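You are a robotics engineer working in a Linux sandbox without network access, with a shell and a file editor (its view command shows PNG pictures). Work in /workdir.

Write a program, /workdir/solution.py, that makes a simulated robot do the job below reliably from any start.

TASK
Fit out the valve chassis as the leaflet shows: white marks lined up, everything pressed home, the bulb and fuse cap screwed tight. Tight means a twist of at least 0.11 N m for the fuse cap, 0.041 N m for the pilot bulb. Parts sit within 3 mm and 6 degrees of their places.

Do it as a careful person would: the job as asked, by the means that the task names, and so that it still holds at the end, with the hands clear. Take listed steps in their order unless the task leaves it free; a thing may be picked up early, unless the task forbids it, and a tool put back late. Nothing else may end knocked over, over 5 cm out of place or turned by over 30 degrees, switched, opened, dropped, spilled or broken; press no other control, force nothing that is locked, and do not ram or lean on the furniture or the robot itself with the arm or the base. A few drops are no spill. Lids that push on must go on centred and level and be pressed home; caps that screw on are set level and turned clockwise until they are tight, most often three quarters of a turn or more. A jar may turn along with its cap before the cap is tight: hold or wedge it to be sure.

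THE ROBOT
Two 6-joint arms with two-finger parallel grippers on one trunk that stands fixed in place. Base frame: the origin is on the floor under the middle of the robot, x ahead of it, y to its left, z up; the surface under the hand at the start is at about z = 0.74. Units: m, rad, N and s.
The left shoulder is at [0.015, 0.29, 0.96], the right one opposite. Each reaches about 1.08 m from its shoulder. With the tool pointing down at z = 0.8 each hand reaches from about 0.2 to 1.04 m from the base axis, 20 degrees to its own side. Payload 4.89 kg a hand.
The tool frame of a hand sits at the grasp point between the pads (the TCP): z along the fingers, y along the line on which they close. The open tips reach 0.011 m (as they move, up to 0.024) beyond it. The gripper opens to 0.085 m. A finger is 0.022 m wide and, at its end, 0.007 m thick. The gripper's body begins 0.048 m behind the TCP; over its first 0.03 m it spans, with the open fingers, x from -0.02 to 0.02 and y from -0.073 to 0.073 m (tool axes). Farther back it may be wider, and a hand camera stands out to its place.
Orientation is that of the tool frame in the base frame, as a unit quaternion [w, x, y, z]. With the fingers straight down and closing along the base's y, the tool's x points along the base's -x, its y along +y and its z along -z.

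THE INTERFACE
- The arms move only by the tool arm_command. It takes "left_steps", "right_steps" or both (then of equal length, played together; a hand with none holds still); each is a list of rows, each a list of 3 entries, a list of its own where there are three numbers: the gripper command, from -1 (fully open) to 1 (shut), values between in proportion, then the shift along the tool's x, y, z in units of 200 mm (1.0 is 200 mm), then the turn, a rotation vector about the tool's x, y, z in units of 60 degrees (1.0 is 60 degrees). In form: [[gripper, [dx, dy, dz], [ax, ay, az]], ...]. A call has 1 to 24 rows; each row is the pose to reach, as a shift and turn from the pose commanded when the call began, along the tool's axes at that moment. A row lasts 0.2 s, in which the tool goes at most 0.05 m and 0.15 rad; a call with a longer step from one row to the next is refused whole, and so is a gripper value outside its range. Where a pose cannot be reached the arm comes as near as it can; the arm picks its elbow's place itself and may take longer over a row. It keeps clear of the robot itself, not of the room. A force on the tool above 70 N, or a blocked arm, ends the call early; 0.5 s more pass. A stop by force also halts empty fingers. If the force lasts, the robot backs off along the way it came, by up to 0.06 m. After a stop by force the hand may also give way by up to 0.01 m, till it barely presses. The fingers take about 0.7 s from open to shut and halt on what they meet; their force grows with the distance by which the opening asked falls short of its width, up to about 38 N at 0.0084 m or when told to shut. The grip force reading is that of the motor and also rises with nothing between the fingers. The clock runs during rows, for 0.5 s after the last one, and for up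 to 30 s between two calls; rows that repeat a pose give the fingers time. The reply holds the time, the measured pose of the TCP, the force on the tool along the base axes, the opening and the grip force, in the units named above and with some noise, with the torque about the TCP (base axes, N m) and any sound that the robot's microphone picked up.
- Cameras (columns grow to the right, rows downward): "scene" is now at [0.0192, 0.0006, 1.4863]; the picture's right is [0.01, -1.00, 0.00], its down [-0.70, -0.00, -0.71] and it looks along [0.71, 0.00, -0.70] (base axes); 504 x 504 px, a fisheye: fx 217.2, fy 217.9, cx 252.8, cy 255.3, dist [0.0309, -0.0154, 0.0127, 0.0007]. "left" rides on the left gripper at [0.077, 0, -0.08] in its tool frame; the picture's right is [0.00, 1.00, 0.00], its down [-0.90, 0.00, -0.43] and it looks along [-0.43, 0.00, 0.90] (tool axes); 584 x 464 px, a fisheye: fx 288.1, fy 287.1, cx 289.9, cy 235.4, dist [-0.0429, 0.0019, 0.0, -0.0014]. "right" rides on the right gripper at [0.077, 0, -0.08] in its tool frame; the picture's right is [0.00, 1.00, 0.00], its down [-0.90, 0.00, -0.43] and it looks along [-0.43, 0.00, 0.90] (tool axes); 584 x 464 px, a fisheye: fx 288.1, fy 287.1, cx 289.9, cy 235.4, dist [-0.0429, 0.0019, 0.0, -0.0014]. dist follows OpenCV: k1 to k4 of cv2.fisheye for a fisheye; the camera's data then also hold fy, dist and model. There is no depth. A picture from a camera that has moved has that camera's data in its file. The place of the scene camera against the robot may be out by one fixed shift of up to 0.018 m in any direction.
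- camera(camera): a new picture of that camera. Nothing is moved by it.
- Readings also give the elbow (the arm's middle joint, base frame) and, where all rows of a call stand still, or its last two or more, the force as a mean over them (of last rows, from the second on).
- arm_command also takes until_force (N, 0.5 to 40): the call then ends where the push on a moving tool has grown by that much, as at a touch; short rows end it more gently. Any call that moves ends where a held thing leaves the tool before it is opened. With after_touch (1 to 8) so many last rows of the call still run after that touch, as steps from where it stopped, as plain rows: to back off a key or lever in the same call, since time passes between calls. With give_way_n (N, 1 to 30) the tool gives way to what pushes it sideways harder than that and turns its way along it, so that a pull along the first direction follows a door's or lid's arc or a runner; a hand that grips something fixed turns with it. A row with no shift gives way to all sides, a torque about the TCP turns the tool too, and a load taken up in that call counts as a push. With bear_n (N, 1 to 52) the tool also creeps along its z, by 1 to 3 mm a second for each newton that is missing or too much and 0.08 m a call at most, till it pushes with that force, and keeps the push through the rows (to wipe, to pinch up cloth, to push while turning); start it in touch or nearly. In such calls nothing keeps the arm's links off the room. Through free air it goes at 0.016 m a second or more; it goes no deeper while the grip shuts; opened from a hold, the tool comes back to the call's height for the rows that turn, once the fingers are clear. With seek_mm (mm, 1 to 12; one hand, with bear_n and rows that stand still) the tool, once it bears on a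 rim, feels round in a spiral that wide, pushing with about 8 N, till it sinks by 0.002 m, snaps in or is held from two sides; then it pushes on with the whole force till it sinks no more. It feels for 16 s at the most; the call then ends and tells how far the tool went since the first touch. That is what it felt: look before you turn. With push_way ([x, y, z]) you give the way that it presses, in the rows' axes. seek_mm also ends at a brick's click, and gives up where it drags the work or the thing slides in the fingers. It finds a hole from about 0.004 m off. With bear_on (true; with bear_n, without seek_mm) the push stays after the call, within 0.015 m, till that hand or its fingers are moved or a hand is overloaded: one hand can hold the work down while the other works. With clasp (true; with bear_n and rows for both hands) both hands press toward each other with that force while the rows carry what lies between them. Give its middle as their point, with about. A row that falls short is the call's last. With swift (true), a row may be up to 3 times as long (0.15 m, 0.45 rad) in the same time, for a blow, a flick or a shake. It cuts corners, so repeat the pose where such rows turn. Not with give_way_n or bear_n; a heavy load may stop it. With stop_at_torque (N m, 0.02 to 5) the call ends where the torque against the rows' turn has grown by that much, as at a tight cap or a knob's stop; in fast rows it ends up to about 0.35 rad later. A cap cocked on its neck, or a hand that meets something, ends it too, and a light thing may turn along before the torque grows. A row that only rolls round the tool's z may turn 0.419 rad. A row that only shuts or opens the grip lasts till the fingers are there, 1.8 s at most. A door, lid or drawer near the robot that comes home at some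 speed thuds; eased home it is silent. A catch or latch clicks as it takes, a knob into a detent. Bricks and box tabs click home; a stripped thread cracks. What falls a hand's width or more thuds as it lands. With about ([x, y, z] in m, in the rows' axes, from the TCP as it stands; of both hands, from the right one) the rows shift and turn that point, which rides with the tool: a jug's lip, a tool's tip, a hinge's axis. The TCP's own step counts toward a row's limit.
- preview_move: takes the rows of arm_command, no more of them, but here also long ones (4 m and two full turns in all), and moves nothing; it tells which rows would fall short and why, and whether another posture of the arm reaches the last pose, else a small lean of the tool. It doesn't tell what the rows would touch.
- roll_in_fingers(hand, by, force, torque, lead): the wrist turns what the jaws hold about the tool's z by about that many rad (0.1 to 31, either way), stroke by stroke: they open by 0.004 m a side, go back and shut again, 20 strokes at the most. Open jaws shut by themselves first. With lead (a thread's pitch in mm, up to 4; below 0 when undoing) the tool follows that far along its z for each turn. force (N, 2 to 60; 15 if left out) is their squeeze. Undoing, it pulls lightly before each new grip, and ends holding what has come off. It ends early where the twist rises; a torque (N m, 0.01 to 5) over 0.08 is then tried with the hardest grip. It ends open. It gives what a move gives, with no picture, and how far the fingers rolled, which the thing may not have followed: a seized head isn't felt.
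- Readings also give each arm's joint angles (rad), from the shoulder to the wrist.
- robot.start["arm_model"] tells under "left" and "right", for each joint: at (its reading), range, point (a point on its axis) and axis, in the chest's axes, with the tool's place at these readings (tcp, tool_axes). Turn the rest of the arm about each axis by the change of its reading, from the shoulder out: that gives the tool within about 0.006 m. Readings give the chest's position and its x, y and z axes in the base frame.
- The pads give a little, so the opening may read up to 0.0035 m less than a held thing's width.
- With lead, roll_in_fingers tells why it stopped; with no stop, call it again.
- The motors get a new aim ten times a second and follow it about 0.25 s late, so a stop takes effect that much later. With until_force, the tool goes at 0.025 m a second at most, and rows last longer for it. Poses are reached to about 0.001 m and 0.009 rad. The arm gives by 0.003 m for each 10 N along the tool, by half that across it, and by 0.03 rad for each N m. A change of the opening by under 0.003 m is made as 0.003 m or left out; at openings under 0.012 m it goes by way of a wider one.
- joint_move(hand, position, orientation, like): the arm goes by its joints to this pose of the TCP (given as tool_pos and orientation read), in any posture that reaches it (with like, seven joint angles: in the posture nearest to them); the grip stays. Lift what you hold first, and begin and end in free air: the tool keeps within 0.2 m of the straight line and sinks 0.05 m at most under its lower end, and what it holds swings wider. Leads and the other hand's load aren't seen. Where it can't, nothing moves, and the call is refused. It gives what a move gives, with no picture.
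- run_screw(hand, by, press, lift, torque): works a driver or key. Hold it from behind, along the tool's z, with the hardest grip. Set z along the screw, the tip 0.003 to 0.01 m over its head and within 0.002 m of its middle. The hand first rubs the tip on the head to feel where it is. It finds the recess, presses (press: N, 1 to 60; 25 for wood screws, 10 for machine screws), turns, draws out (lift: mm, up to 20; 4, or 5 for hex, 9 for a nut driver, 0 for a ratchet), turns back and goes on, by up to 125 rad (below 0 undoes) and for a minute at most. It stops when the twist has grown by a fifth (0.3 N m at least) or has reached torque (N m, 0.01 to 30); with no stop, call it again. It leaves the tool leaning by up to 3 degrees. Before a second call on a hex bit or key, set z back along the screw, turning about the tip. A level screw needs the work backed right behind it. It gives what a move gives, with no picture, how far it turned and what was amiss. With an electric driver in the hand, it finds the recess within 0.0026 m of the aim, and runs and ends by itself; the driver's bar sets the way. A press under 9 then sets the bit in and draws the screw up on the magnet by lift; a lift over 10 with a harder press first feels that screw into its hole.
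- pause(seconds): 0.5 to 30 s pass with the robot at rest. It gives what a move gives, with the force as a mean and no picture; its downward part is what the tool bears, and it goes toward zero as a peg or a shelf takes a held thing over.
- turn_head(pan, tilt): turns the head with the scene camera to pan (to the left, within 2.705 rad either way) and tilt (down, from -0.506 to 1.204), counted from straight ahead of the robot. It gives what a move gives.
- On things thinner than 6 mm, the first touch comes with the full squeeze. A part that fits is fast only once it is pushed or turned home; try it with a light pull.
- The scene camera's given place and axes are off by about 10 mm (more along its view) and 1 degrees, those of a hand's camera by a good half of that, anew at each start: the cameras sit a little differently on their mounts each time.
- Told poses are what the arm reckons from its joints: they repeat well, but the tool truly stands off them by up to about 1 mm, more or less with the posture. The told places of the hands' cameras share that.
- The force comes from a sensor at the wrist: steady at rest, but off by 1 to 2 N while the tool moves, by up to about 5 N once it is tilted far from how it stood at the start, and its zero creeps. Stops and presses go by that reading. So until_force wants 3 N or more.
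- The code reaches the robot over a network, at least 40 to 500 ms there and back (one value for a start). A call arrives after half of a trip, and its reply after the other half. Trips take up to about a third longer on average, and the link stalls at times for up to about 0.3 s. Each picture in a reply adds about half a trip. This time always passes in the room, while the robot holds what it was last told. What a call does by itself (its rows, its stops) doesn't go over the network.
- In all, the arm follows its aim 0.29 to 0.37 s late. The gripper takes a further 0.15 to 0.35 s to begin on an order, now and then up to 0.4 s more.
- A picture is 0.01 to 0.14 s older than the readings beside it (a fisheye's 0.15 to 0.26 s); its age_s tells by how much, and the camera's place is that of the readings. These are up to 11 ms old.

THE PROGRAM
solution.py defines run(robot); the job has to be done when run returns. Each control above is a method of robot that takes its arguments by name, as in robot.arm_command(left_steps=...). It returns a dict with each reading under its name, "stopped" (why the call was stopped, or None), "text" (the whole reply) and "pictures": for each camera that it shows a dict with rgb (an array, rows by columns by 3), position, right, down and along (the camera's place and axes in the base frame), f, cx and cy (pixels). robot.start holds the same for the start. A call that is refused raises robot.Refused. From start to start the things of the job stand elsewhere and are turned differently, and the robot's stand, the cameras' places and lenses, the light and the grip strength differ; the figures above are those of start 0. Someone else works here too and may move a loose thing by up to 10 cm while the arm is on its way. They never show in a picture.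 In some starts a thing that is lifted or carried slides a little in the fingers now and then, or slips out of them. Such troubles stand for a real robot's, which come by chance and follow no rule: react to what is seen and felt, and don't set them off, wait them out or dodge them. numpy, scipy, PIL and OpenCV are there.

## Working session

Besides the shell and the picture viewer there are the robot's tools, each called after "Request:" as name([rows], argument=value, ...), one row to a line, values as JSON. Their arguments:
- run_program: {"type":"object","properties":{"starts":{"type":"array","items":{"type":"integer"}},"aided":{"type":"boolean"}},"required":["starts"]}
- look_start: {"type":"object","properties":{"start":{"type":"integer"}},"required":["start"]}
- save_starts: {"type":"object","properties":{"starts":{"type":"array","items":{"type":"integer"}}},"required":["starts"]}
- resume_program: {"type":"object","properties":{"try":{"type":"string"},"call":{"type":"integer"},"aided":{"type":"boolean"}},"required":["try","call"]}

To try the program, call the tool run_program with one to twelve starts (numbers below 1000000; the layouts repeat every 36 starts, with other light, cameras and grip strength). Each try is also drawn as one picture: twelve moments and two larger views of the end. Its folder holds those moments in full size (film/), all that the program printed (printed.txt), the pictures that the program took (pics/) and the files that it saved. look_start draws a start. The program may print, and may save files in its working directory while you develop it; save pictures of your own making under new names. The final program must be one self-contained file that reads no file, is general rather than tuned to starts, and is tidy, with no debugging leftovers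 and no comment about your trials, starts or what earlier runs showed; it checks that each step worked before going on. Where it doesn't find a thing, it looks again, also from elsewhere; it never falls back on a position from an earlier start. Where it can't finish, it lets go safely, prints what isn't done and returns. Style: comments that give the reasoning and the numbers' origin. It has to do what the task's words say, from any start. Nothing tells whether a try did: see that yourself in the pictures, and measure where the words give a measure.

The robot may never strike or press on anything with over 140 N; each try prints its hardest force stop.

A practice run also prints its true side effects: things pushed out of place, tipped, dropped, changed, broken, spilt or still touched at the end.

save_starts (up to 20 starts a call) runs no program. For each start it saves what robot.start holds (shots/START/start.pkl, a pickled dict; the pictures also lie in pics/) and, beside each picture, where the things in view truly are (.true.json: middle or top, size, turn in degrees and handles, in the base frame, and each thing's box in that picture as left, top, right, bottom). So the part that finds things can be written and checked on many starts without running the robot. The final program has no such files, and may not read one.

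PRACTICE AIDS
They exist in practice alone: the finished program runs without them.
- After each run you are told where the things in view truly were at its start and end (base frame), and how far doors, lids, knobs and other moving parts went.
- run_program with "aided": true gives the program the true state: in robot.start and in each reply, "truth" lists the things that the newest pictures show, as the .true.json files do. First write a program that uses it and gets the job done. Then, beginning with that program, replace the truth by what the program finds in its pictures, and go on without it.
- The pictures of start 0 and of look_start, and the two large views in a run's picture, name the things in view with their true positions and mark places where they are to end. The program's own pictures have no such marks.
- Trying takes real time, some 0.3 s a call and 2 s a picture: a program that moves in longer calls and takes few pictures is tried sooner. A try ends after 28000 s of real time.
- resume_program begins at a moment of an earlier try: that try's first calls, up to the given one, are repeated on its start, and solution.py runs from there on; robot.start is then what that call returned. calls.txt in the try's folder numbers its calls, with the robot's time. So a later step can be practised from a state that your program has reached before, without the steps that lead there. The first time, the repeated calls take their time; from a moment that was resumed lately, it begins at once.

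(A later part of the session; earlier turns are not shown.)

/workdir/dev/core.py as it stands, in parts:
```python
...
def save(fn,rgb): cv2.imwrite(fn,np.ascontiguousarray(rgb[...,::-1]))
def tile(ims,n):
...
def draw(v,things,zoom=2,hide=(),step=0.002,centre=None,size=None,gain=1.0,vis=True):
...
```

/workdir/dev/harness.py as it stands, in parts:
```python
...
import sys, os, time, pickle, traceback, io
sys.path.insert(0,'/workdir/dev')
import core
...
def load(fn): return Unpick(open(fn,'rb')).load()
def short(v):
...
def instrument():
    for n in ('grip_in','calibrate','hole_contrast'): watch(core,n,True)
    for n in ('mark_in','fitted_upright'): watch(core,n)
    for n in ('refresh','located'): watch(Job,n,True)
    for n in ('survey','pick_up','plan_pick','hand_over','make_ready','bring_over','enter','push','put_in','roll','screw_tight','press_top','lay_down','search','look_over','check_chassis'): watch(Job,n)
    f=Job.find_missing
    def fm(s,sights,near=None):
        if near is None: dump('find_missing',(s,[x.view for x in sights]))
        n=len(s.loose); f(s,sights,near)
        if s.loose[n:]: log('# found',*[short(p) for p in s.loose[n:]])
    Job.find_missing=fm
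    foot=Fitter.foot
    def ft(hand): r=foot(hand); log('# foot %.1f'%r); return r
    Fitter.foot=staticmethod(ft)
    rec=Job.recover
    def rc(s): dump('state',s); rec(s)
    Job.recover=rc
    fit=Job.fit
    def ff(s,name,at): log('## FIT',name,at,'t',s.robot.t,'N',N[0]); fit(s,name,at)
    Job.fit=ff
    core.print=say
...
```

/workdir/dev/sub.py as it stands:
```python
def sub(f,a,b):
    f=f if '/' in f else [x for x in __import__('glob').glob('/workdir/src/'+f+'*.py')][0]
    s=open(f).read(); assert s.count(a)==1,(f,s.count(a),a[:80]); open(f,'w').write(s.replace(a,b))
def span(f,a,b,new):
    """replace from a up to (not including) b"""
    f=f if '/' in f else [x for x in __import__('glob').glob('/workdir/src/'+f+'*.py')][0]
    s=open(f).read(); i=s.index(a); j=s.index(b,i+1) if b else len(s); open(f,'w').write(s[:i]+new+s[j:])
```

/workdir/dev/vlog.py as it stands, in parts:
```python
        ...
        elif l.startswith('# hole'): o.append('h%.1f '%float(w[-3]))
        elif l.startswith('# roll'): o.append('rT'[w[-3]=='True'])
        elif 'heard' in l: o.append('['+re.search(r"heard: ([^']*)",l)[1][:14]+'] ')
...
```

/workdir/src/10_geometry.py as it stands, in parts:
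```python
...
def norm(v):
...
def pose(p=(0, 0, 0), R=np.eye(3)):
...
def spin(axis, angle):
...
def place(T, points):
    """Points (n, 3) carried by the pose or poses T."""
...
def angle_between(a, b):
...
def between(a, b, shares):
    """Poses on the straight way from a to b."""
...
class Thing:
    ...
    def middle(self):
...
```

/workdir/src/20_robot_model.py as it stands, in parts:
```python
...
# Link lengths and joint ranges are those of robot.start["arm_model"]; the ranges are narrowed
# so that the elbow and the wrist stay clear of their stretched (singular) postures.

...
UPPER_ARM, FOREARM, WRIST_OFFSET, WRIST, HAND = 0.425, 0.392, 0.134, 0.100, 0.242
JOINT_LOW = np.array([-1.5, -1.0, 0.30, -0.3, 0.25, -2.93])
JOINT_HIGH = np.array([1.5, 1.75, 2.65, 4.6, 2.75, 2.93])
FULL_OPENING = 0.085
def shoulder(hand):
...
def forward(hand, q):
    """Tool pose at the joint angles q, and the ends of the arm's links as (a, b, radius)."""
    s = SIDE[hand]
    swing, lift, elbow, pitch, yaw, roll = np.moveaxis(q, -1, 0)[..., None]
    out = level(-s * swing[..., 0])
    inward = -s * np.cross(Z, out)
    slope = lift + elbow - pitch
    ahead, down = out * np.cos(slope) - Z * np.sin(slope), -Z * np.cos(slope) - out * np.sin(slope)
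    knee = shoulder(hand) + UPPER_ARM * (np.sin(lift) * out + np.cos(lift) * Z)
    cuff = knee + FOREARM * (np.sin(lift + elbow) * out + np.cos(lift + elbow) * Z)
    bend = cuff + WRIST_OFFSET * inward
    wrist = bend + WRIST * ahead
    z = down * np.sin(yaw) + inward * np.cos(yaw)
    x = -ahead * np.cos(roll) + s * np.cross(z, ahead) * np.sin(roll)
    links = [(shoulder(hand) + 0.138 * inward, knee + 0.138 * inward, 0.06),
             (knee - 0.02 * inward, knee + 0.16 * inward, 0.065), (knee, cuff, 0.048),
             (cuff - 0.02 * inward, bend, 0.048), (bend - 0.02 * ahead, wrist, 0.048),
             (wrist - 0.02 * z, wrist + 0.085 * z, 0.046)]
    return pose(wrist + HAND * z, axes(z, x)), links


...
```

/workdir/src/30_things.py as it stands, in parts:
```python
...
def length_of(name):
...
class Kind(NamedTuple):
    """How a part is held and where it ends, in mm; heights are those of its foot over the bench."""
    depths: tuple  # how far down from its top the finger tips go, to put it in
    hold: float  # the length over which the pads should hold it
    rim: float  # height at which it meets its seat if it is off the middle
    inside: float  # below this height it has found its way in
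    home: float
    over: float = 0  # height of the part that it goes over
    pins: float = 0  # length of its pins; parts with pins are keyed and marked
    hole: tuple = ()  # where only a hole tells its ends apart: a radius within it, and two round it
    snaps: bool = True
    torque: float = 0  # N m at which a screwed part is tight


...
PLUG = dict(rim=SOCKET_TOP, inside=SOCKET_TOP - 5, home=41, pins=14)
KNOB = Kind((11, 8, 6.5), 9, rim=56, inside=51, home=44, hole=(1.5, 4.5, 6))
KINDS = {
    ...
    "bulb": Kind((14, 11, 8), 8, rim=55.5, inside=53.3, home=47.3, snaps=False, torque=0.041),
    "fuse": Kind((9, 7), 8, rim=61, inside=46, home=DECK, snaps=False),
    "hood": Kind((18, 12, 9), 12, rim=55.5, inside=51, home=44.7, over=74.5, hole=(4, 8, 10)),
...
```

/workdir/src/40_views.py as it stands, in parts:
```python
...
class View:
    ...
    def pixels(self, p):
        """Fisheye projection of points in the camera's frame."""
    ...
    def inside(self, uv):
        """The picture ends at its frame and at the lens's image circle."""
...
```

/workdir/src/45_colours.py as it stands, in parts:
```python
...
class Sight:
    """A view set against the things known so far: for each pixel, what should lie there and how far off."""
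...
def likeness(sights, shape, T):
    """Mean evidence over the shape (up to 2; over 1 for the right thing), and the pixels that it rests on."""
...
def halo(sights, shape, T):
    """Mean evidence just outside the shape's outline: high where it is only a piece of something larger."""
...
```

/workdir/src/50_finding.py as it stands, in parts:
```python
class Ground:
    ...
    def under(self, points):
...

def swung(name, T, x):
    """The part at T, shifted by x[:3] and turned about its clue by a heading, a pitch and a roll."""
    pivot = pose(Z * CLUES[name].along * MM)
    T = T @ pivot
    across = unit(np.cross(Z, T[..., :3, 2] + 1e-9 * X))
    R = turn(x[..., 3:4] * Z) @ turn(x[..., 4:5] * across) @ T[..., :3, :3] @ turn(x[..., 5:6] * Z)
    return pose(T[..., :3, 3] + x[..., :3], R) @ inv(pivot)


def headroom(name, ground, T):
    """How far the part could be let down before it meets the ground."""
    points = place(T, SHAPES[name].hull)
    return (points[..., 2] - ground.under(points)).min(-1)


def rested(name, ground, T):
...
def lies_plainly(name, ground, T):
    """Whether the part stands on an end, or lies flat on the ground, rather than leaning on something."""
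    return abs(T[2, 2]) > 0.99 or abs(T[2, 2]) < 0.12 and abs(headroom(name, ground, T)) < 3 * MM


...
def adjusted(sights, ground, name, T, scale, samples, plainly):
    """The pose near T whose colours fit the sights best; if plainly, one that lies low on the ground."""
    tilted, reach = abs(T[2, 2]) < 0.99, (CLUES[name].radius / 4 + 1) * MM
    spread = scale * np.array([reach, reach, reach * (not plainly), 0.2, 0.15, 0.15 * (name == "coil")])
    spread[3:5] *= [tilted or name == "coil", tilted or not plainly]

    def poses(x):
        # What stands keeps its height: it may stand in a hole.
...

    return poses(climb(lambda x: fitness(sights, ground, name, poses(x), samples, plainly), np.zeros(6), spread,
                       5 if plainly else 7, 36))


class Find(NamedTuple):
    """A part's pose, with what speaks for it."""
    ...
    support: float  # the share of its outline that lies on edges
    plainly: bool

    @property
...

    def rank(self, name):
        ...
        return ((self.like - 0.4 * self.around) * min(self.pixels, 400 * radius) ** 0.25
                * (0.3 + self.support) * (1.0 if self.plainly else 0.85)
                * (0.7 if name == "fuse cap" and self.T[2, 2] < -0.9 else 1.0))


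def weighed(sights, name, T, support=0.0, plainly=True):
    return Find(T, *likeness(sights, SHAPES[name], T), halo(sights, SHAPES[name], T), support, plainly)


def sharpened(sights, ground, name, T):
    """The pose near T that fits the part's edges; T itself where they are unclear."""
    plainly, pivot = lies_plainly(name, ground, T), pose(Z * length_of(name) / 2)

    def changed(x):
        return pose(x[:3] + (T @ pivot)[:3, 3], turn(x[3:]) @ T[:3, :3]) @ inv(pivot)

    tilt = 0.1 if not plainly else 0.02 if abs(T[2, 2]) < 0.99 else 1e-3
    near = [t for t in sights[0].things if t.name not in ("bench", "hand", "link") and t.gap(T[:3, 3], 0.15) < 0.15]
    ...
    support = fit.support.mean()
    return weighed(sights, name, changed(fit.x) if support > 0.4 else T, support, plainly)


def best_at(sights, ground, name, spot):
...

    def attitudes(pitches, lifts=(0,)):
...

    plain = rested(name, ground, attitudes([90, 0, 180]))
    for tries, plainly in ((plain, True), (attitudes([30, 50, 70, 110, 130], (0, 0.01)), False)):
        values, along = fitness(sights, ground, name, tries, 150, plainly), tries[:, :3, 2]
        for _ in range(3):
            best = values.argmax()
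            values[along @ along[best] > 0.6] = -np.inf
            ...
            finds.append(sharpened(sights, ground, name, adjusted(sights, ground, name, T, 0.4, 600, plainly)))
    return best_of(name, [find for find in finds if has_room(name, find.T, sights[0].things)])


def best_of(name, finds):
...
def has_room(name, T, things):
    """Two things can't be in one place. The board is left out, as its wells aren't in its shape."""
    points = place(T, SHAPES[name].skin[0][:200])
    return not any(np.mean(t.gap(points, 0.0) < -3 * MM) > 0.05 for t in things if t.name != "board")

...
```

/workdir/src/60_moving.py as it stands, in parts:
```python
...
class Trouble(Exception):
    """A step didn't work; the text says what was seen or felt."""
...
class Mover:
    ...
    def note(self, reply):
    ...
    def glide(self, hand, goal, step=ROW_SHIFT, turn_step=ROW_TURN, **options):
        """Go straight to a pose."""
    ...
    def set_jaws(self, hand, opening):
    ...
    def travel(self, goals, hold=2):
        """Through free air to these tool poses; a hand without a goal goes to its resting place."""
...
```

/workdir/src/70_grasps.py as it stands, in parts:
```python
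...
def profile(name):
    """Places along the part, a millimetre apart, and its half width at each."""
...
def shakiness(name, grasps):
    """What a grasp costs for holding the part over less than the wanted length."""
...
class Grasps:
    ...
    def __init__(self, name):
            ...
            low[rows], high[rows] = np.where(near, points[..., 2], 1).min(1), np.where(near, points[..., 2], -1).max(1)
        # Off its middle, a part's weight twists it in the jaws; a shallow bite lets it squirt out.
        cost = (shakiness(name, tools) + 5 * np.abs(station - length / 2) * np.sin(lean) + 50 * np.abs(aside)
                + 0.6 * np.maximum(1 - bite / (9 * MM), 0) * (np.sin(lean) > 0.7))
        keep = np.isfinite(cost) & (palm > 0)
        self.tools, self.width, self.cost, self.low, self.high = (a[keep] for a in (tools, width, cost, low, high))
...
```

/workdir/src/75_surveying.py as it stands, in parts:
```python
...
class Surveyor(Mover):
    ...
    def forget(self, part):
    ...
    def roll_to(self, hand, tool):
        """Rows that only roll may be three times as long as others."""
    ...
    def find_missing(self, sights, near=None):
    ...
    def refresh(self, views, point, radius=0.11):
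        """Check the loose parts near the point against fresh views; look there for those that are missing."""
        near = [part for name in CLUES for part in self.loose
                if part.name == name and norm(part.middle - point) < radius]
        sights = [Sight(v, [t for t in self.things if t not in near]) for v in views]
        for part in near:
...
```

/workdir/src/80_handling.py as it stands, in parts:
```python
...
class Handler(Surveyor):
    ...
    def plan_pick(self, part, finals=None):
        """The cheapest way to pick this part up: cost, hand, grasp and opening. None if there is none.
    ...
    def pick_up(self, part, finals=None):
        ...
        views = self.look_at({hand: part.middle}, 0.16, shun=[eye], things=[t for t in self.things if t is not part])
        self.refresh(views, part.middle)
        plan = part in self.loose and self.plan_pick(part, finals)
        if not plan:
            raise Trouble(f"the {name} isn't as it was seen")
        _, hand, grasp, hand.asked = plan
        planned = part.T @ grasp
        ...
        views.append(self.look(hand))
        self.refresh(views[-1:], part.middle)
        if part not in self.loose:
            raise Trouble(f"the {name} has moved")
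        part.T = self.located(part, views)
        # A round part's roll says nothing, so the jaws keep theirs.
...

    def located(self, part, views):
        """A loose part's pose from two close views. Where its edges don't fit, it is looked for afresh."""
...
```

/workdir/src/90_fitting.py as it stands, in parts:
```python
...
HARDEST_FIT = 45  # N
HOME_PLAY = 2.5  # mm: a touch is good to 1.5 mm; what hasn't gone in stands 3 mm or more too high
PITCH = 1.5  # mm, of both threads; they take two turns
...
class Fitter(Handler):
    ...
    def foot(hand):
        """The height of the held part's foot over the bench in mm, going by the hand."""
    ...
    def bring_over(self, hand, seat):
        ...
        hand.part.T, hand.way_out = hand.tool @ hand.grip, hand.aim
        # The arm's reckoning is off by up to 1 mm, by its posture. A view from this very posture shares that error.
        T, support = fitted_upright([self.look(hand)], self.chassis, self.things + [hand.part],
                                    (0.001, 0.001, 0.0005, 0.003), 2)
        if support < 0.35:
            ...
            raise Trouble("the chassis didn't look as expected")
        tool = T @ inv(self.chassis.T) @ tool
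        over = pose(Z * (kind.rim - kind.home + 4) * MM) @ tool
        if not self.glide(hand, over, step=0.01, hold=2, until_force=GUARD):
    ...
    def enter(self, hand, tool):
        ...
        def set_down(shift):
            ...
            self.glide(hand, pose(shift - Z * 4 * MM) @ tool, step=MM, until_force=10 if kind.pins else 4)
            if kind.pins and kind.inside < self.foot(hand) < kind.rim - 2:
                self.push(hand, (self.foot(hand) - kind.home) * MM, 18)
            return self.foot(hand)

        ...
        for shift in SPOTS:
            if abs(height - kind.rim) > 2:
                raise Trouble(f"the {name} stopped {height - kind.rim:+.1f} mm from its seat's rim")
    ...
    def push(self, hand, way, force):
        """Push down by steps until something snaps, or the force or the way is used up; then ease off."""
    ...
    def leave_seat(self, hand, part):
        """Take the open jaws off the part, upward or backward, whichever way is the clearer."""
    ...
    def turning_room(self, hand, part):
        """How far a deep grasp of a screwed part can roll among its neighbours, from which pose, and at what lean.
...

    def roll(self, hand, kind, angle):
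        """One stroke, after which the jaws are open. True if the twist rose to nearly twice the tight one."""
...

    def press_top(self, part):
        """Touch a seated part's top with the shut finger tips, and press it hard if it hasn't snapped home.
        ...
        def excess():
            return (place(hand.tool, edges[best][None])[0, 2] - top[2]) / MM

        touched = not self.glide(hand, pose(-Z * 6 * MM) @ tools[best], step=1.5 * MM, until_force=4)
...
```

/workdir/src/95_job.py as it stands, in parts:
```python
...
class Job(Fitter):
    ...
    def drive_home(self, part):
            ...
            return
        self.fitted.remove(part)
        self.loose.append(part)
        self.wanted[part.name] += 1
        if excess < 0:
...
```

```bash
cd /workdir && export OMP_NUM_THREADS=1 OPENBLAS_NUM_THREADS=1 && cp -r src tmp/src_023 && cat > tmp/e.py <<'E'
import sys; sys.path.insert(0,'/workdir/dev')
from sub import *
# body
sub('20',"""# so that the elbow and the wrist stay clear of their stretched (singular) postures.""",
"""# so that the elbow and the wrist stay clear of their stretched (singular) postures, and the
# camera of its own forearm.""")
sub('20',"JOINT_LOW = np.array([-1.5, -1.0, 0.30, -0.3, 0.25, -2.93])\nJOINT_HIGH = np.array([1.5, 1.75, 2.65, 4.6, 2.75, 2.93])",
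 "JOINT_LOW = np.array([-1.5, -1.0, 0.30, 0.3, 0.25, -2.93])\nJOINT_HIGH = np.array([1.3, 1.75, 2.65, 4.5, 2.38, 2.93])")
sub('20',"""    links = [(shoulder(hand) + 0.138 * inward, knee + 0.138 * inward, 0.06),
             (knee - 0.02 * inward, knee + 0.16 * inward, 0.065), (knee, cuff, 0.048),""",
"""    # The robot's own guard keeps the other wrist well off the upper arm and the elbow, so these get 25 mm more.
    links = [(shoulder(hand) + 0.138 * inward, knee + 0.138 * inward, 0.085),
             (knee - 0.02 * inward, knee + 0.16 * inward, 0.09), (knee, cuff, 0.048),""")
# finding
sub('50',"""    return abs(T[2, 2]) > 0.99 or abs(T[2, 2]) < 0.12 and abs(headroom(name, ground, T)) < 3 * MM
""","""    return abs(T[2, 2]) > 0.975 or abs(T[2, 2]) < 0.12 and abs(headroom(name, ground, T)) < 3 * MM


def slopes(name, T):
    \"\"\"Whether a plainly lying part may have a slope: a plug has, for its base and its body differ in width.\"\"\"
    return KINDS[name].pins > 0 and abs(T[2, 2]) < 0.9


def settled(name, ground, T):
    \"\"\"A part that lies plainly, made exactly level or upright and let down: the pictures tell that less well.\"\"\"
    if not slopes(name, T):
        slope = np.arcsin(np.clip(T[2, 2], -1, 1))
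        T = swung(name, T, np.eye(6)[4] * (slope - np.round(T[2, 2]) * np.pi / 2))
    # What stands lower than the ground may stand in a hole.
    return rested(name, ground, T) if 0 < headroom(name, ground, T) < 4 * MM or abs(T[2, 2]) < 0.9 else T
""")
span('50',"    tilted, reach = abs(T[2, 2]) < 0.99","    return poses(climb","""    T = settled(name, ground, T) if plainly else T
    tilted, reach = abs(T[2, 2]) < 0.99, (CLUES[name].radius / 4 + 1) * MM
    spread = scale * np.array([reach, reach, reach * (not plainly), 0.2, 0.15, 0.15 * (name == "coil")])
    spread[3:5] *= [tilted or name == "coil", slopes(name, T) or not plainly]

    def poses(x):
        return rested(name, ground, swung(name, T, x)) if plainly and tilted else swung(name, T, x)

""")
sub('50',"""pose(Z * length_of(name) / 2)

    def changed(x):""","""pose(Z * length_of(name) / 2)
    T = settled(name, ground, T) if plainly else T

    def changed(x):""")
sub('50',"tilt = 0.1 if not plainly else 0.02 if abs(T[2, 2]) < 0.99 else 1e-3","tilt = 0.1 if not plainly else 0.02 if slopes(name, T) else 1e-3")
sub('75',"""        near = [part for name in CLUES for part in self.loose
                if part.name == name and norm(part.middle - point) < radius]
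""","""        near = [part for part in self.loose if norm(part.middle - point) < radius]
        near.sort(key=lambda part: -part.middle[2])  # the tall ones may hide the low ones
""")
# picking
span('80',"        self.refresh(views, part.middle)\n        plan =","        _, hand, grasp, hand.asked","""        part = self.still_there(part, views)
        plan = self.plan_pick(part, finals)
        if not plan:
            raise Trouble(f"the {name} can't be taken as it lies")
""")
span('80',"        self.refresh(views[-1:], part.middle)","        part.T = self.located","""        part = self.still_there(part, views[-1:])
""")
sub('80',"    def located(self","""    def still_there(self, part, views):
        \"\"\"The part as fresh views show it, for someone may have moved it.\"\"\"
        self.refresh(views, part.middle)
        for found in [part] + self.loose:
            if found in self.loose and found.name == part.name and norm(found.middle - part.middle) < 0.01:
                return found
        raise Trouble(f"the {part.name} isn't where it was seen")

    def located(self""")
span('70',"        # Off its middle, a part's weight","        keep = np.isfinite","""        # Off its middle, a part's weight twists it in the jaws; a shallow bite or a thin end lets it squirt out.
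        shallow = np.interp(bite, [2 * MM, 4 * MM, 9 * MM], [1.6, 0.33, 0]) * (np.sin(lean) > 0.7)
        cost = (shakiness(name, tools) + 5 * np.abs(station - length / 2) * np.sin(lean) + 50 * np.abs(aside)
                + shallow + 0.5 * (width < 1.5 * profile(name)[1].max()))
""")
# fitting
sub('30',"""    over: float = 0  #""","""    funnel: float = 0  # depth of the chamfer that leads it in
    over: float = 0  #""")
sub('30',"KNOB = Kind((11, 8, 6.5), 9, rim=56, inside=51, home=44, hole=(1.5, 4.5, 6))","KNOB = Kind((11, 8, 6.5), 9, rim=55.5, inside=50, home=44, funnel=3.5, hole=(1.5, 4.5, 6))")
sub('30',"rim=61, inside=46, home=DECK, snaps=False)","rim=61, inside=46, home=DECK, funnel=3, snaps=False)")
span('90',"            if kind.pins and kind.inside <","            return self.foot(hand)","""            # On a chamfer a firmer push, giving way sideways, brings the part to the middle.
            height = self.foot(hand)
            if not kind.torque and kind.inside < height < kind.rim + (0.5 if kind.funnel else -2):
                self.push(hand, (height - kind.inside + 2) * MM, 18 if kind.pins else 12)
""")
sub('90',"            if abs(height - kind.rim) > 2:","            if not -2 - kind.funnel < height - kind.rim < 2:")
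sub('90',"""        # The arm's reckoning is off by up to 1 mm, by its posture. A view from this very posture shares that error.
""","""        # The arm's reckoning is off by up to 1 mm, by its posture. A view from this very posture shares that
        # error, but has one of its own that is as large: so the aim is halfway between the two.
""")
sub('90',"        tool = T @ inv(self.chassis.T) @ tool\n","        tool = between(self.chassis.T, T, [0.5])[0] @ inv(self.chassis.T) @ tool\n")
sub('90',"HOME_PLAY = 2.5  # mm: a touch is good to 1.5 mm; what hasn't gone in stands 3 mm or more too high",
 "TOUCH_GIVE = 0.7  # mm by which a touch of 4 N reads too low, as the arm gives\nHOME_PLAY = 2  # mm: a touch is good to 1 mm; what hasn't gone in stands 3 mm or more too high")
sub('90',"[0, 2] - top[2]) / MM\n","[0, 2] - top[2]) / MM + TOUCH_GIVE\n")
span('90',"    def roll(self","    def press_top","""    def straddle(self, part):
        \"\"\"Bring open jaws down round a screwed part. Gives the hand, its stroke, and the pose where that begins.\"\"\"
        rooms = {hand: self.turning_room(hand, part) for hand in self.hands}
        # Other things being equal, the hand that has just set it on: its reckoning of that place is proven.
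        hand = min(filter(rooms.get, rooms), default=None,
                   key=lambda hand: rooms[hand][2] / DEG + norm(hand.tool[:3, 3] - part.middle))
        if hand is None:
            raise Trouble(f"no hand has room to turn the {part.name}")
        stroke, start, _ = rooms[hand]
        hand.asked = grasps_of(part.name).width[0] + 2 * SEAT_PLAY + MM
        self.travel({hand: pose(Z * TURNING_LIFT) @ start})
        hand.way_out = hand.aim
        if not self.glide(hand, start, step=0.005, hold=2, until_force=GUARD):
            raise Trouble(f"the fingers met something on their way down to the {part.name}")
        return hand, stroke, start

    def screw_tight(self, part):
        \"\"\"Stroke by stroke, each from the same pose, until nearly twice the tight twist has stopped two in a row.\"\"\"
        hand, stroke, start = self.straddle(part)
        stops = 0
        for _ in range(int(6 * np.pi / stroke) + 4):
            self.glide(hand, start, hold=2)
            self.note(self.robot.roll_in_fingers(hand=hand.name, by=float(stroke), force=25, lead=PITCH,
                                                 torque=1.9 * KINDS[part.name].torque))
            hand.aim, hand.asked = hand.tool, hand.opening
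            stops = stops + 1 if "torque asked for" in (self.reply["stopped"] or "") else 0
            if stops == 2:
                return self.leave_seat(hand, part)
            self.roll_to(hand, start)
        raise Trouble(f"the {part.name} doesn't get tight")

    def unscrew(self, part):
        \"\"\"Turn a part that has gone on cocked back by more than its whole thread.\"\"\"
        hand, stroke, start = self.straddle(part)
        opening = hand.asked
        for _ in range(int(4.5 * np.pi / stroke) + 1):
            self.roll_to(hand, start @ spin(Z, stroke))
            self.set_jaws(hand, 0)
            self.roll_to(hand, start)
            self.set_jaws(hand, opening)
        self.leave_seat(hand, part)

""")
sub('95',"""            return
        self.fitted.remove(part)
""","""            return
        if excess > 0 and KINDS[part.name].torque:
            self.unscrew(part)
        self.fitted.remove(part)
""")
sub('dev/harness.py',"'put_in','roll','screw_tight'","'put_in','straddle','unscrew','screw_tight'")
sub('dev/vlog.py',"elif l.startswith('# roll'): o.append('rT'[w[-3]=='True'])","elif 'fingers rolled' in l: o.append('rT'['torque asked' in l])")
E
python3 tmp/e.py; cat > dev/regress.py <<'E'
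"""regress.py layouts: find all parts again in the survey's views, compare with the stored state"""
import sys,glob; sys.path.insert(0,'/workdir/dev')
from harness import *
for k in map(int,sys.argv[1:]):
    f=sorted(glob.glob('runs/022_start%d/rec/*find_missing.pkl'%k)+glob.glob('runs/023_start%d/rec/*find_missing.pkl'%k)+glob.glob('runs/015_start%d/rec/*find_missing.pkl'%k),key=lambda f:(-int(f[5:8]),f))[0]
    c0,views=load(f); c=load('tmp/st/%04d.pkl'%k); old=list(c.loose); t=time.time()
    for p in old: c.forget(p)
    c.find_missing([Sight(v,c.things) for v in views]); o=[]
    for p in old:
        q=min((q for q in c.loose if q.name==p.name),key=lambda q:norm(q.middle-p.middle),default=None)
        if q is None: o.append('MISSING '+short(p))
        elif norm(q.middle-p.middle)>0.003 or angle_between(q.T[:3,2],p.T[:3,2])>8*DEG: o.append('%s d%.0f a%.0f'%(p.name,norm(q.middle-p.middle)/MM,angle_between(q.T[:3,2],p.T[:3,2])/DEG))
    print(k,len(c.loose),o,'%.0fs'%(time.time()-t),flush=True)
E
(python3 dev/regress.py 0 2 4 6 8 10 12 14 16 18 & python3 dev/regress.py 1 3 5 7 9 11 13 15 17 19; wait)
```

```text
1 19 [] 23s
0 19 ['can d0 a180'] 26s
3 19 [] 21s
2 19 ['can d2 a179'] 25s
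5 19 [] 28s
4 19 [] 22s
7 19 [] 27s
6 19 [] 26s
8 19 ['can d0 a180'] 25s
9 19 ['coil d4 a4', 'can d0 a180'] 29s
11 18 ['MISSING capacitor[622.4, 277.7, 799.4]', 'can d0 a180'] 21s
10 19 ['small knob d1 a178'] 33s
13 19 ['can d0 a179'] 26s
12 19 ['hood d1 a179'] 25s
15 19 [] 24s
14 19 ['hood d1 a179'] 23s
17 19 [] 27s
16 19 [] 28s
19 19 ['output valve d4 a0'] 32s
18 19 ['can d1 a178'] 30s
```

```bash
cd /workdir && export OMP_NUM_THREADS=1 OPENBLAS_NUM_THREADS=1 && cat > tmp/e.py <<'E'
import sys; sys.path.insert(0,'/workdir/dev')
from sub import *
sub('50','''    """How far the part could be let down before it meets the ground."""
    points = place(T, SHAPES[name].hull)
    return (points[..., 2] - ground.under(points)).min(-1)
''','''    """How far the part could be let down before it meets the ground. A plug stands only with its pins in a hole."""
    points = place(T, SHAPES[name].hull)
    return (points[..., 2] - ground.under(points)).min(-1) + KINDS[name].pins * MM * (T[..., 2, 2] > UPRIGHT)
''')
sub('50',"    return abs(T[2, 2]) > 0.975 or","    return abs(T[2, 2]) > UPRIGHT or")
sub('50',"def swung(name","UPRIGHT = np.cos(13 * DEG)  # nothing comes to rest at a smaller lean than this\n\n\ndef swung(name")
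sub('50','''    """Two things can't be in one place. The board is left out, as its wells aren't in its shape."""
    points = place(T, SHAPES[name].skin[0][:200])
''','''    """Two things can't be in one place. Pins and the board are left out, as holes and wells aren't in the shapes."""
    skin = SHAPES[name].skin[0][:200]
    points = place(T, skin[skin[:, 2] > KINDS[name].pins * MM])
''')
sub('dev/regress.py',"angle_between(q.T[:3,2],p.T[:3,2])>8*DEG: o.append('%s d%.0f a%.0f'%(p.name,","8*DEG<angle_between(q.T[:3,2],p.T[:3,2])<(172 if KINDS[p.name].hole else 181)*DEG: o.append('%s d%.0f a%.0f'%(short(q),")
E
python3 tmp/e.py; (python3 dev/regress.py 18 0 2 4 6 8 10 12 14 16 & python3 dev/regress.py 11 19 1 3 5 7 9 13 15 17; wait) | grep -v "19 \[\]"; grep -o "output valve middle \[[^]]*\]" runs/022_start19/*.txt | head -3; ls runs/022_start19
```

```text
11 19 ['capacitor[622.6, 278.0, 788.1] d11 a1'] 22s
18 19 ['output valve[693.0, 267.2, 773.5] d14 a0'] 29s
19 19 ['coil[822.7, 289.1, 784.1] d12 a52', 'output valve[884.5, 352.1, 793.6] d14 a0'] 26s
9 19 ['output valve[874.9, 88.5, 780.3] d25 a39'] 26s
calls.txt
film
film.png
log.txt
pics
printed.txt
rec
solution.py
```

```bash
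cd /workdir && export OMP_NUM_THREADS=1 OPENBLAS_NUM_THREADS=1 && cat > tmp/e.py <<'E'
import sys; sys.path.insert(0,'/workdir/dev')
from sub import *
sub('50',''' A plug stands only with its pins in a hole."""''','"""')
sub('50'," + KINDS[name].pins * MM * (T[..., 2, 2] > UPRIGHT)","")
sub('50',"""    plain = rested(name, ground, attitudes([90, 0, 180]))
""","""    plain = rested(name, ground, attitudes([90, 0, 180]))
    if KINDS[name].pins and ground.under(spot) > BENCH_TOP + 0.01:
        # It may also stand with its pins in one of the rack's holes.
        plain = np.vstack([plain, pose(-Z * KINDS[name].pins * MM) @ rested(name, ground, attitudes([0]))])
""")
E
python3 tmp/e.py; (python3 dev/regress.py 18 0 2 4 6 8 10 12 14 16 & python3 dev/regress.py 11 19 1 3 5 7 9 13 15 17; wait) | grep -v "19 \[\]"; python3 - <<'E'
import sys; sys.path.insert(0,'/workdir/dev')
from harness import *
for k in (9,19):
    c=load('tmp/st/%04d.pkl'%k); print([ (short(p),p.T[2,2].round(2)) for p in c.loose if p.name in('coil','output valve')],[short(t) for t in c.things if t.name=='rack'])
E
cat dev/vpart.py
```

```text
11 19 ['capacitor[622.6, 278.0, 788.1] d11 a1'] 20s
19 19 ['coil[822.7, 289.2, 784.1] d12 a52', 'output valve[884.5, 352.1, 793.6] d14 a0'] 25s
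0 19 ['output valve[629.2, 241.5, 755.5] d4 a2'] 28s
4 19 ['coil[740.4, 369.6, 759.1] d3 a9'] 23s
5 19 ['coil[562.8, 109.2, 756.4] d1 a8'] 28s
9 19 ['output valve[875.1, 88.9, 780.8] d25 a45'] 30s
[('coil[617.4, 336.5, 757.4]', np.float64(0.02)), ('coil[821.9, 73.0, 776.1]', np.float64(0.9)), ('output valve[987.7, 179.0, 755.1]', np.float64(0.01)), ('output valve[873.9, 88.0, 755.5]', np.float64(-0.02))] ['rack[772.7, 189.8, 750.0]']
[('coil[815.7, 411.9, 756.3]', np.float64(0.03)), ('coil[826.5, 278.4, 787.9]', np.float64(0.62)), ('output valve[960.2, 56.2, 755.3]', np.float64(0.0)), ('output valve[884.5, 352.0, 807.6]', np.float64(1.0))] ['rack[822.6, 290.1, 750.0]']
"""vpart.py RUN:NAME[:i]...: nearest survey views of a part"""
import sys,glob; sys.path.insert(0,'/workdir/dev')
from harness import *
ims=[]; S=int(os.environ.get('S',260)); Zm=float(os.environ.get('Z',1.6)); NV=int(os.environ.get('V',2))
for a in sys.argv[1:]:
    run,name,*i=a.split(':'); c=load(glob.glob('runs/%s/rec/*surveyed.pkl'%run)[0]); s,views=load(glob.glob('runs/%s/rec/*find_missing.pkl'%run)[0])
    ps=[p for p in c.loose if p.name==name.replace('_',' ')]; p=ps[int(i[0]) if i else 0]
    print(a,short(p),short(p.T),[(short(t),round(float(t.gap(place(p.T,p.shape.hull),0.05).min()*1000),1)) for t in c.things[1:] if t is not p and t.gap(place(p.T,p.shape.hull),0.05).min()<0.03])
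    vs=sorted([v for v in views if v.inside(v.pixels(place(inv(v.camera),p.middle[None])))[0]],key=lambda v:norm(v.camera[:3,3]-p.middle))[:NV]
    for v in vs: ims.append(draw(v,[t for t in c.loose if norm(t.middle-p.middle)<0.09],zoom=Zm,centre=p.middle,size=(S,S),step=0.004))
save('tmp/a.png',tile(ims,int(os.environ.get('N',4))))
```

```bash
cd /workdir && export OMP_NUM_THREADS=1 OPENBLAS_NUM_THREADS=1 && cat > tmp/t.py <<'E'
import sys,glob; sys.path.insert(0,'/workdir/dev')
from harness import *
ims=[]
for k,run,pt in ((9,'023_start9',[.86,.085,.76]),(19,'022_start19',[.825,.285,.785])):
    c0,views=load(sorted(glob.glob('runs/%s/rec/*find_missing.pkl'%run))[0]); c=load('tmp/st/%04d.pkl'%k); old=list(c.loose); pt=np.array(pt)
    for p in old: c.forget(p)
    c.find_missing([Sight(v,c.things) for v in views])
    vs=sorted([v for v in views if v.inside(v.pixels(place(inv(v.camera),pt[None])))[0]],key=lambda v:norm(v.camera[:3,3]-pt))[:2]
    for L in (old,c.loose):
        near=[t for t in L if norm(t.middle-pt)<0.07]; print([short(t) for t in near])
        ims+=[draw(v,near,zoom=1.6,centre=pt,size=(280,280),step=0.004) for v in vs]
save('tmp/a.png',tile(ims,4))
E
python3 tmp/t.py
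```

```text
['coil[821.9, 73.0, 776.1]', 'output valve[873.9, 88.0, 755.5]']
['coil[822.8, 73.7, 773.6]', 'output valve[877.1, 89.6, 774.9]']
['coil[826.5, 278.4, 787.9]']
['coil[822.7, 289.1, 784.1]']
```

View /workdir/tmp/a.png

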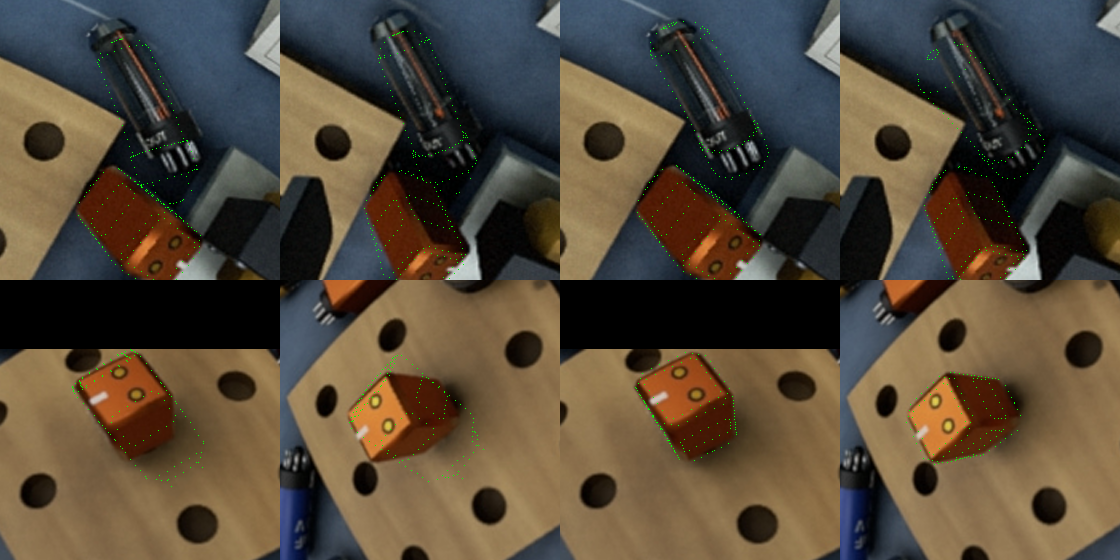

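```bash
cd /workdir && export OMP_NUM_THREADS=1 OPENBLAS_NUM_THREADS=1 && cat > tmp/e.py <<'E'
import sys; sys.path.insert(0,'/workdir/dev')
from sub import *
sub('50',"    plainly: bool\n","    chance: float  # how likely a part is to come to rest so\n")
sub('50',"* (0.3 + self.support) * (1.0 if self.plainly else 0.85)","* (0.3 + self.support) * self.chance")
sub('50',"""def weighed(sights, name, T, support=0.0, plainly=True):
    return Find(T, *likeness(sights, SHAPES[name], T), halo(sights, SHAPES[name], T), support, plainly)""",
"""def weighed(sights, name, T, support=0.0, chance=1.0):
    return Find(T, *likeness(sights, SHAPES[name], T), halo(sights, SHAPES[name], T), support, chance)""")
sub('50',"""    return weighed(sights, name, changed(fit.x) if support > 0.4 else T, support, plainly)
""","""    T = changed(fit.x) if support > 0.4 else T
    # What leans needs a prop above its lowest point, though that may be a part that isn't found yet.
    points = place(T, SHAPES[name].hull)
    propped = any(t.gap(points[points[:, 2] > points[:, 2].min() + 0.01], 0.01).min(initial=1) < 3 * MM for t in near)
    return weighed(sights, name, T, support, 1.0 if plainly else 0.85 if propped else 0.65)


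def slid_to_edges(sights, ground, name, find):
    \"\"\"A shadow passes for a plug's black base, so a lying plug's edges are also tried farther along its axis.\"\"\"
    if not slopes(name, find.T) or find.support > 0.6:
        return find
    shifts = np.array([-15, -10, -5, 5, 10, 15]) * MM
    return best_of(name, [find] + [sharpened(sights, ground, name, find.T @ pose(Z * s)) for s in shifts]) or find
""")
sub('50',"""    return best_of(name, [find for find in finds if has_room(name, find.T, sights[0].things)])
""","""        if plainly and best_of(name, finds):
            finds.append(slid_to_edges(sights, ground, name, best_of(name, finds)))
    return best_of(name, [find for find in finds if has_room(name, find.T, sights[0].things)])
""")
E
python3 tmp/e.py; python3 tmp/t.py; (python3 dev/regress.py 18 0 2 4 6 8 10 12 14 16 & python3 dev/regress.py 11 19 1 3 5 7 9 13 15 17; wait) | grep -v "19 \[\]"
```

```text
['coil[821.9, 73.0, 776.1]', 'output valve[873.9, 88.0, 755.5]']
['coil[822.8, 73.7, 773.6]', 'output valve[882.8, 98.9, 755.5]']
['coil[826.5, 278.4, 787.9]']
['coil[822.7, 289.2, 784.1]']
11 19 ['capacitor[622.6, 278.0, 788.1] d11 a1'] 21s
19 19 ['coil[822.7, 289.2, 784.1] d12 a52', 'output valve[884.5, 352.1, 793.6] d14 a0'] 27s
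9 19 ['coil[822.8, 73.9, 773.0] d3 a4', 'output valve[884.5, 99.8, 755.6] d16 a1'] 29s
```

```bash
cd /workdir; wc -l src/*; ls dev runs | head -150
```

```text
    10 src/00_head.py
   287 src/10_geometry.py
    90 src/20_robot_model.py
   123 src/30_things.py
   124 src/40_views.py
   165 src/45_colours.py
   337 src/50_finding.py
    95 src/55_in_hand.py
   267 src/60_moving.py
   101 src/70_grasps.py
   199 src/75_surveying.py
   416 src/80_handling.py
   213 src/90_fitting.py
    97 src/95_job.py
  2524 total
dev:
__pycache__
allpics.py
ba0.py
build.py
cal.py
colfit.py
core.py
exp.py
harness.py
kin0.py
old1.py
old2.py
old3.py
plan.py
regress.py
setcol.py
stub.py
sub.py
vent.py
vgrip.py
vlog.py
vmark.py
vpart.py
vpick.py
vside.py
vslide.py
vspot.py
vsurvey.py

runs:
002_start1
003_start0
004_start0
005_start0
006_start0
006_start1
006_start2
006_start3
006_start4
006_start5
006_start6
006_start7
006_start8
006_start9
007_start0
008_start0
009_start0
010_start0
011_start0
012_start0
013_start0
013_start1
013_start2
014_start0
014_start1
014_start2
014_start4
014_start5
015_start0
015_start1
015_start2
015_start3
015_start4
015_start5
015_start6
015_start7
015_start8
015_start9
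016_start2
016_start3
016_start4
017_start0
017_start2
018_start0
018_start2
019_start0
020_start2
021_start0
021_start2
021_start7
021_start8
022_start1
022_start10
022_start11
022_start12
022_start13
022_start14
022_start15
022_start16
022_start17
022_start18
022_start19
022_start3
023_start11
023_start13
023_start14
023_start18
023_start3
023_start9
```

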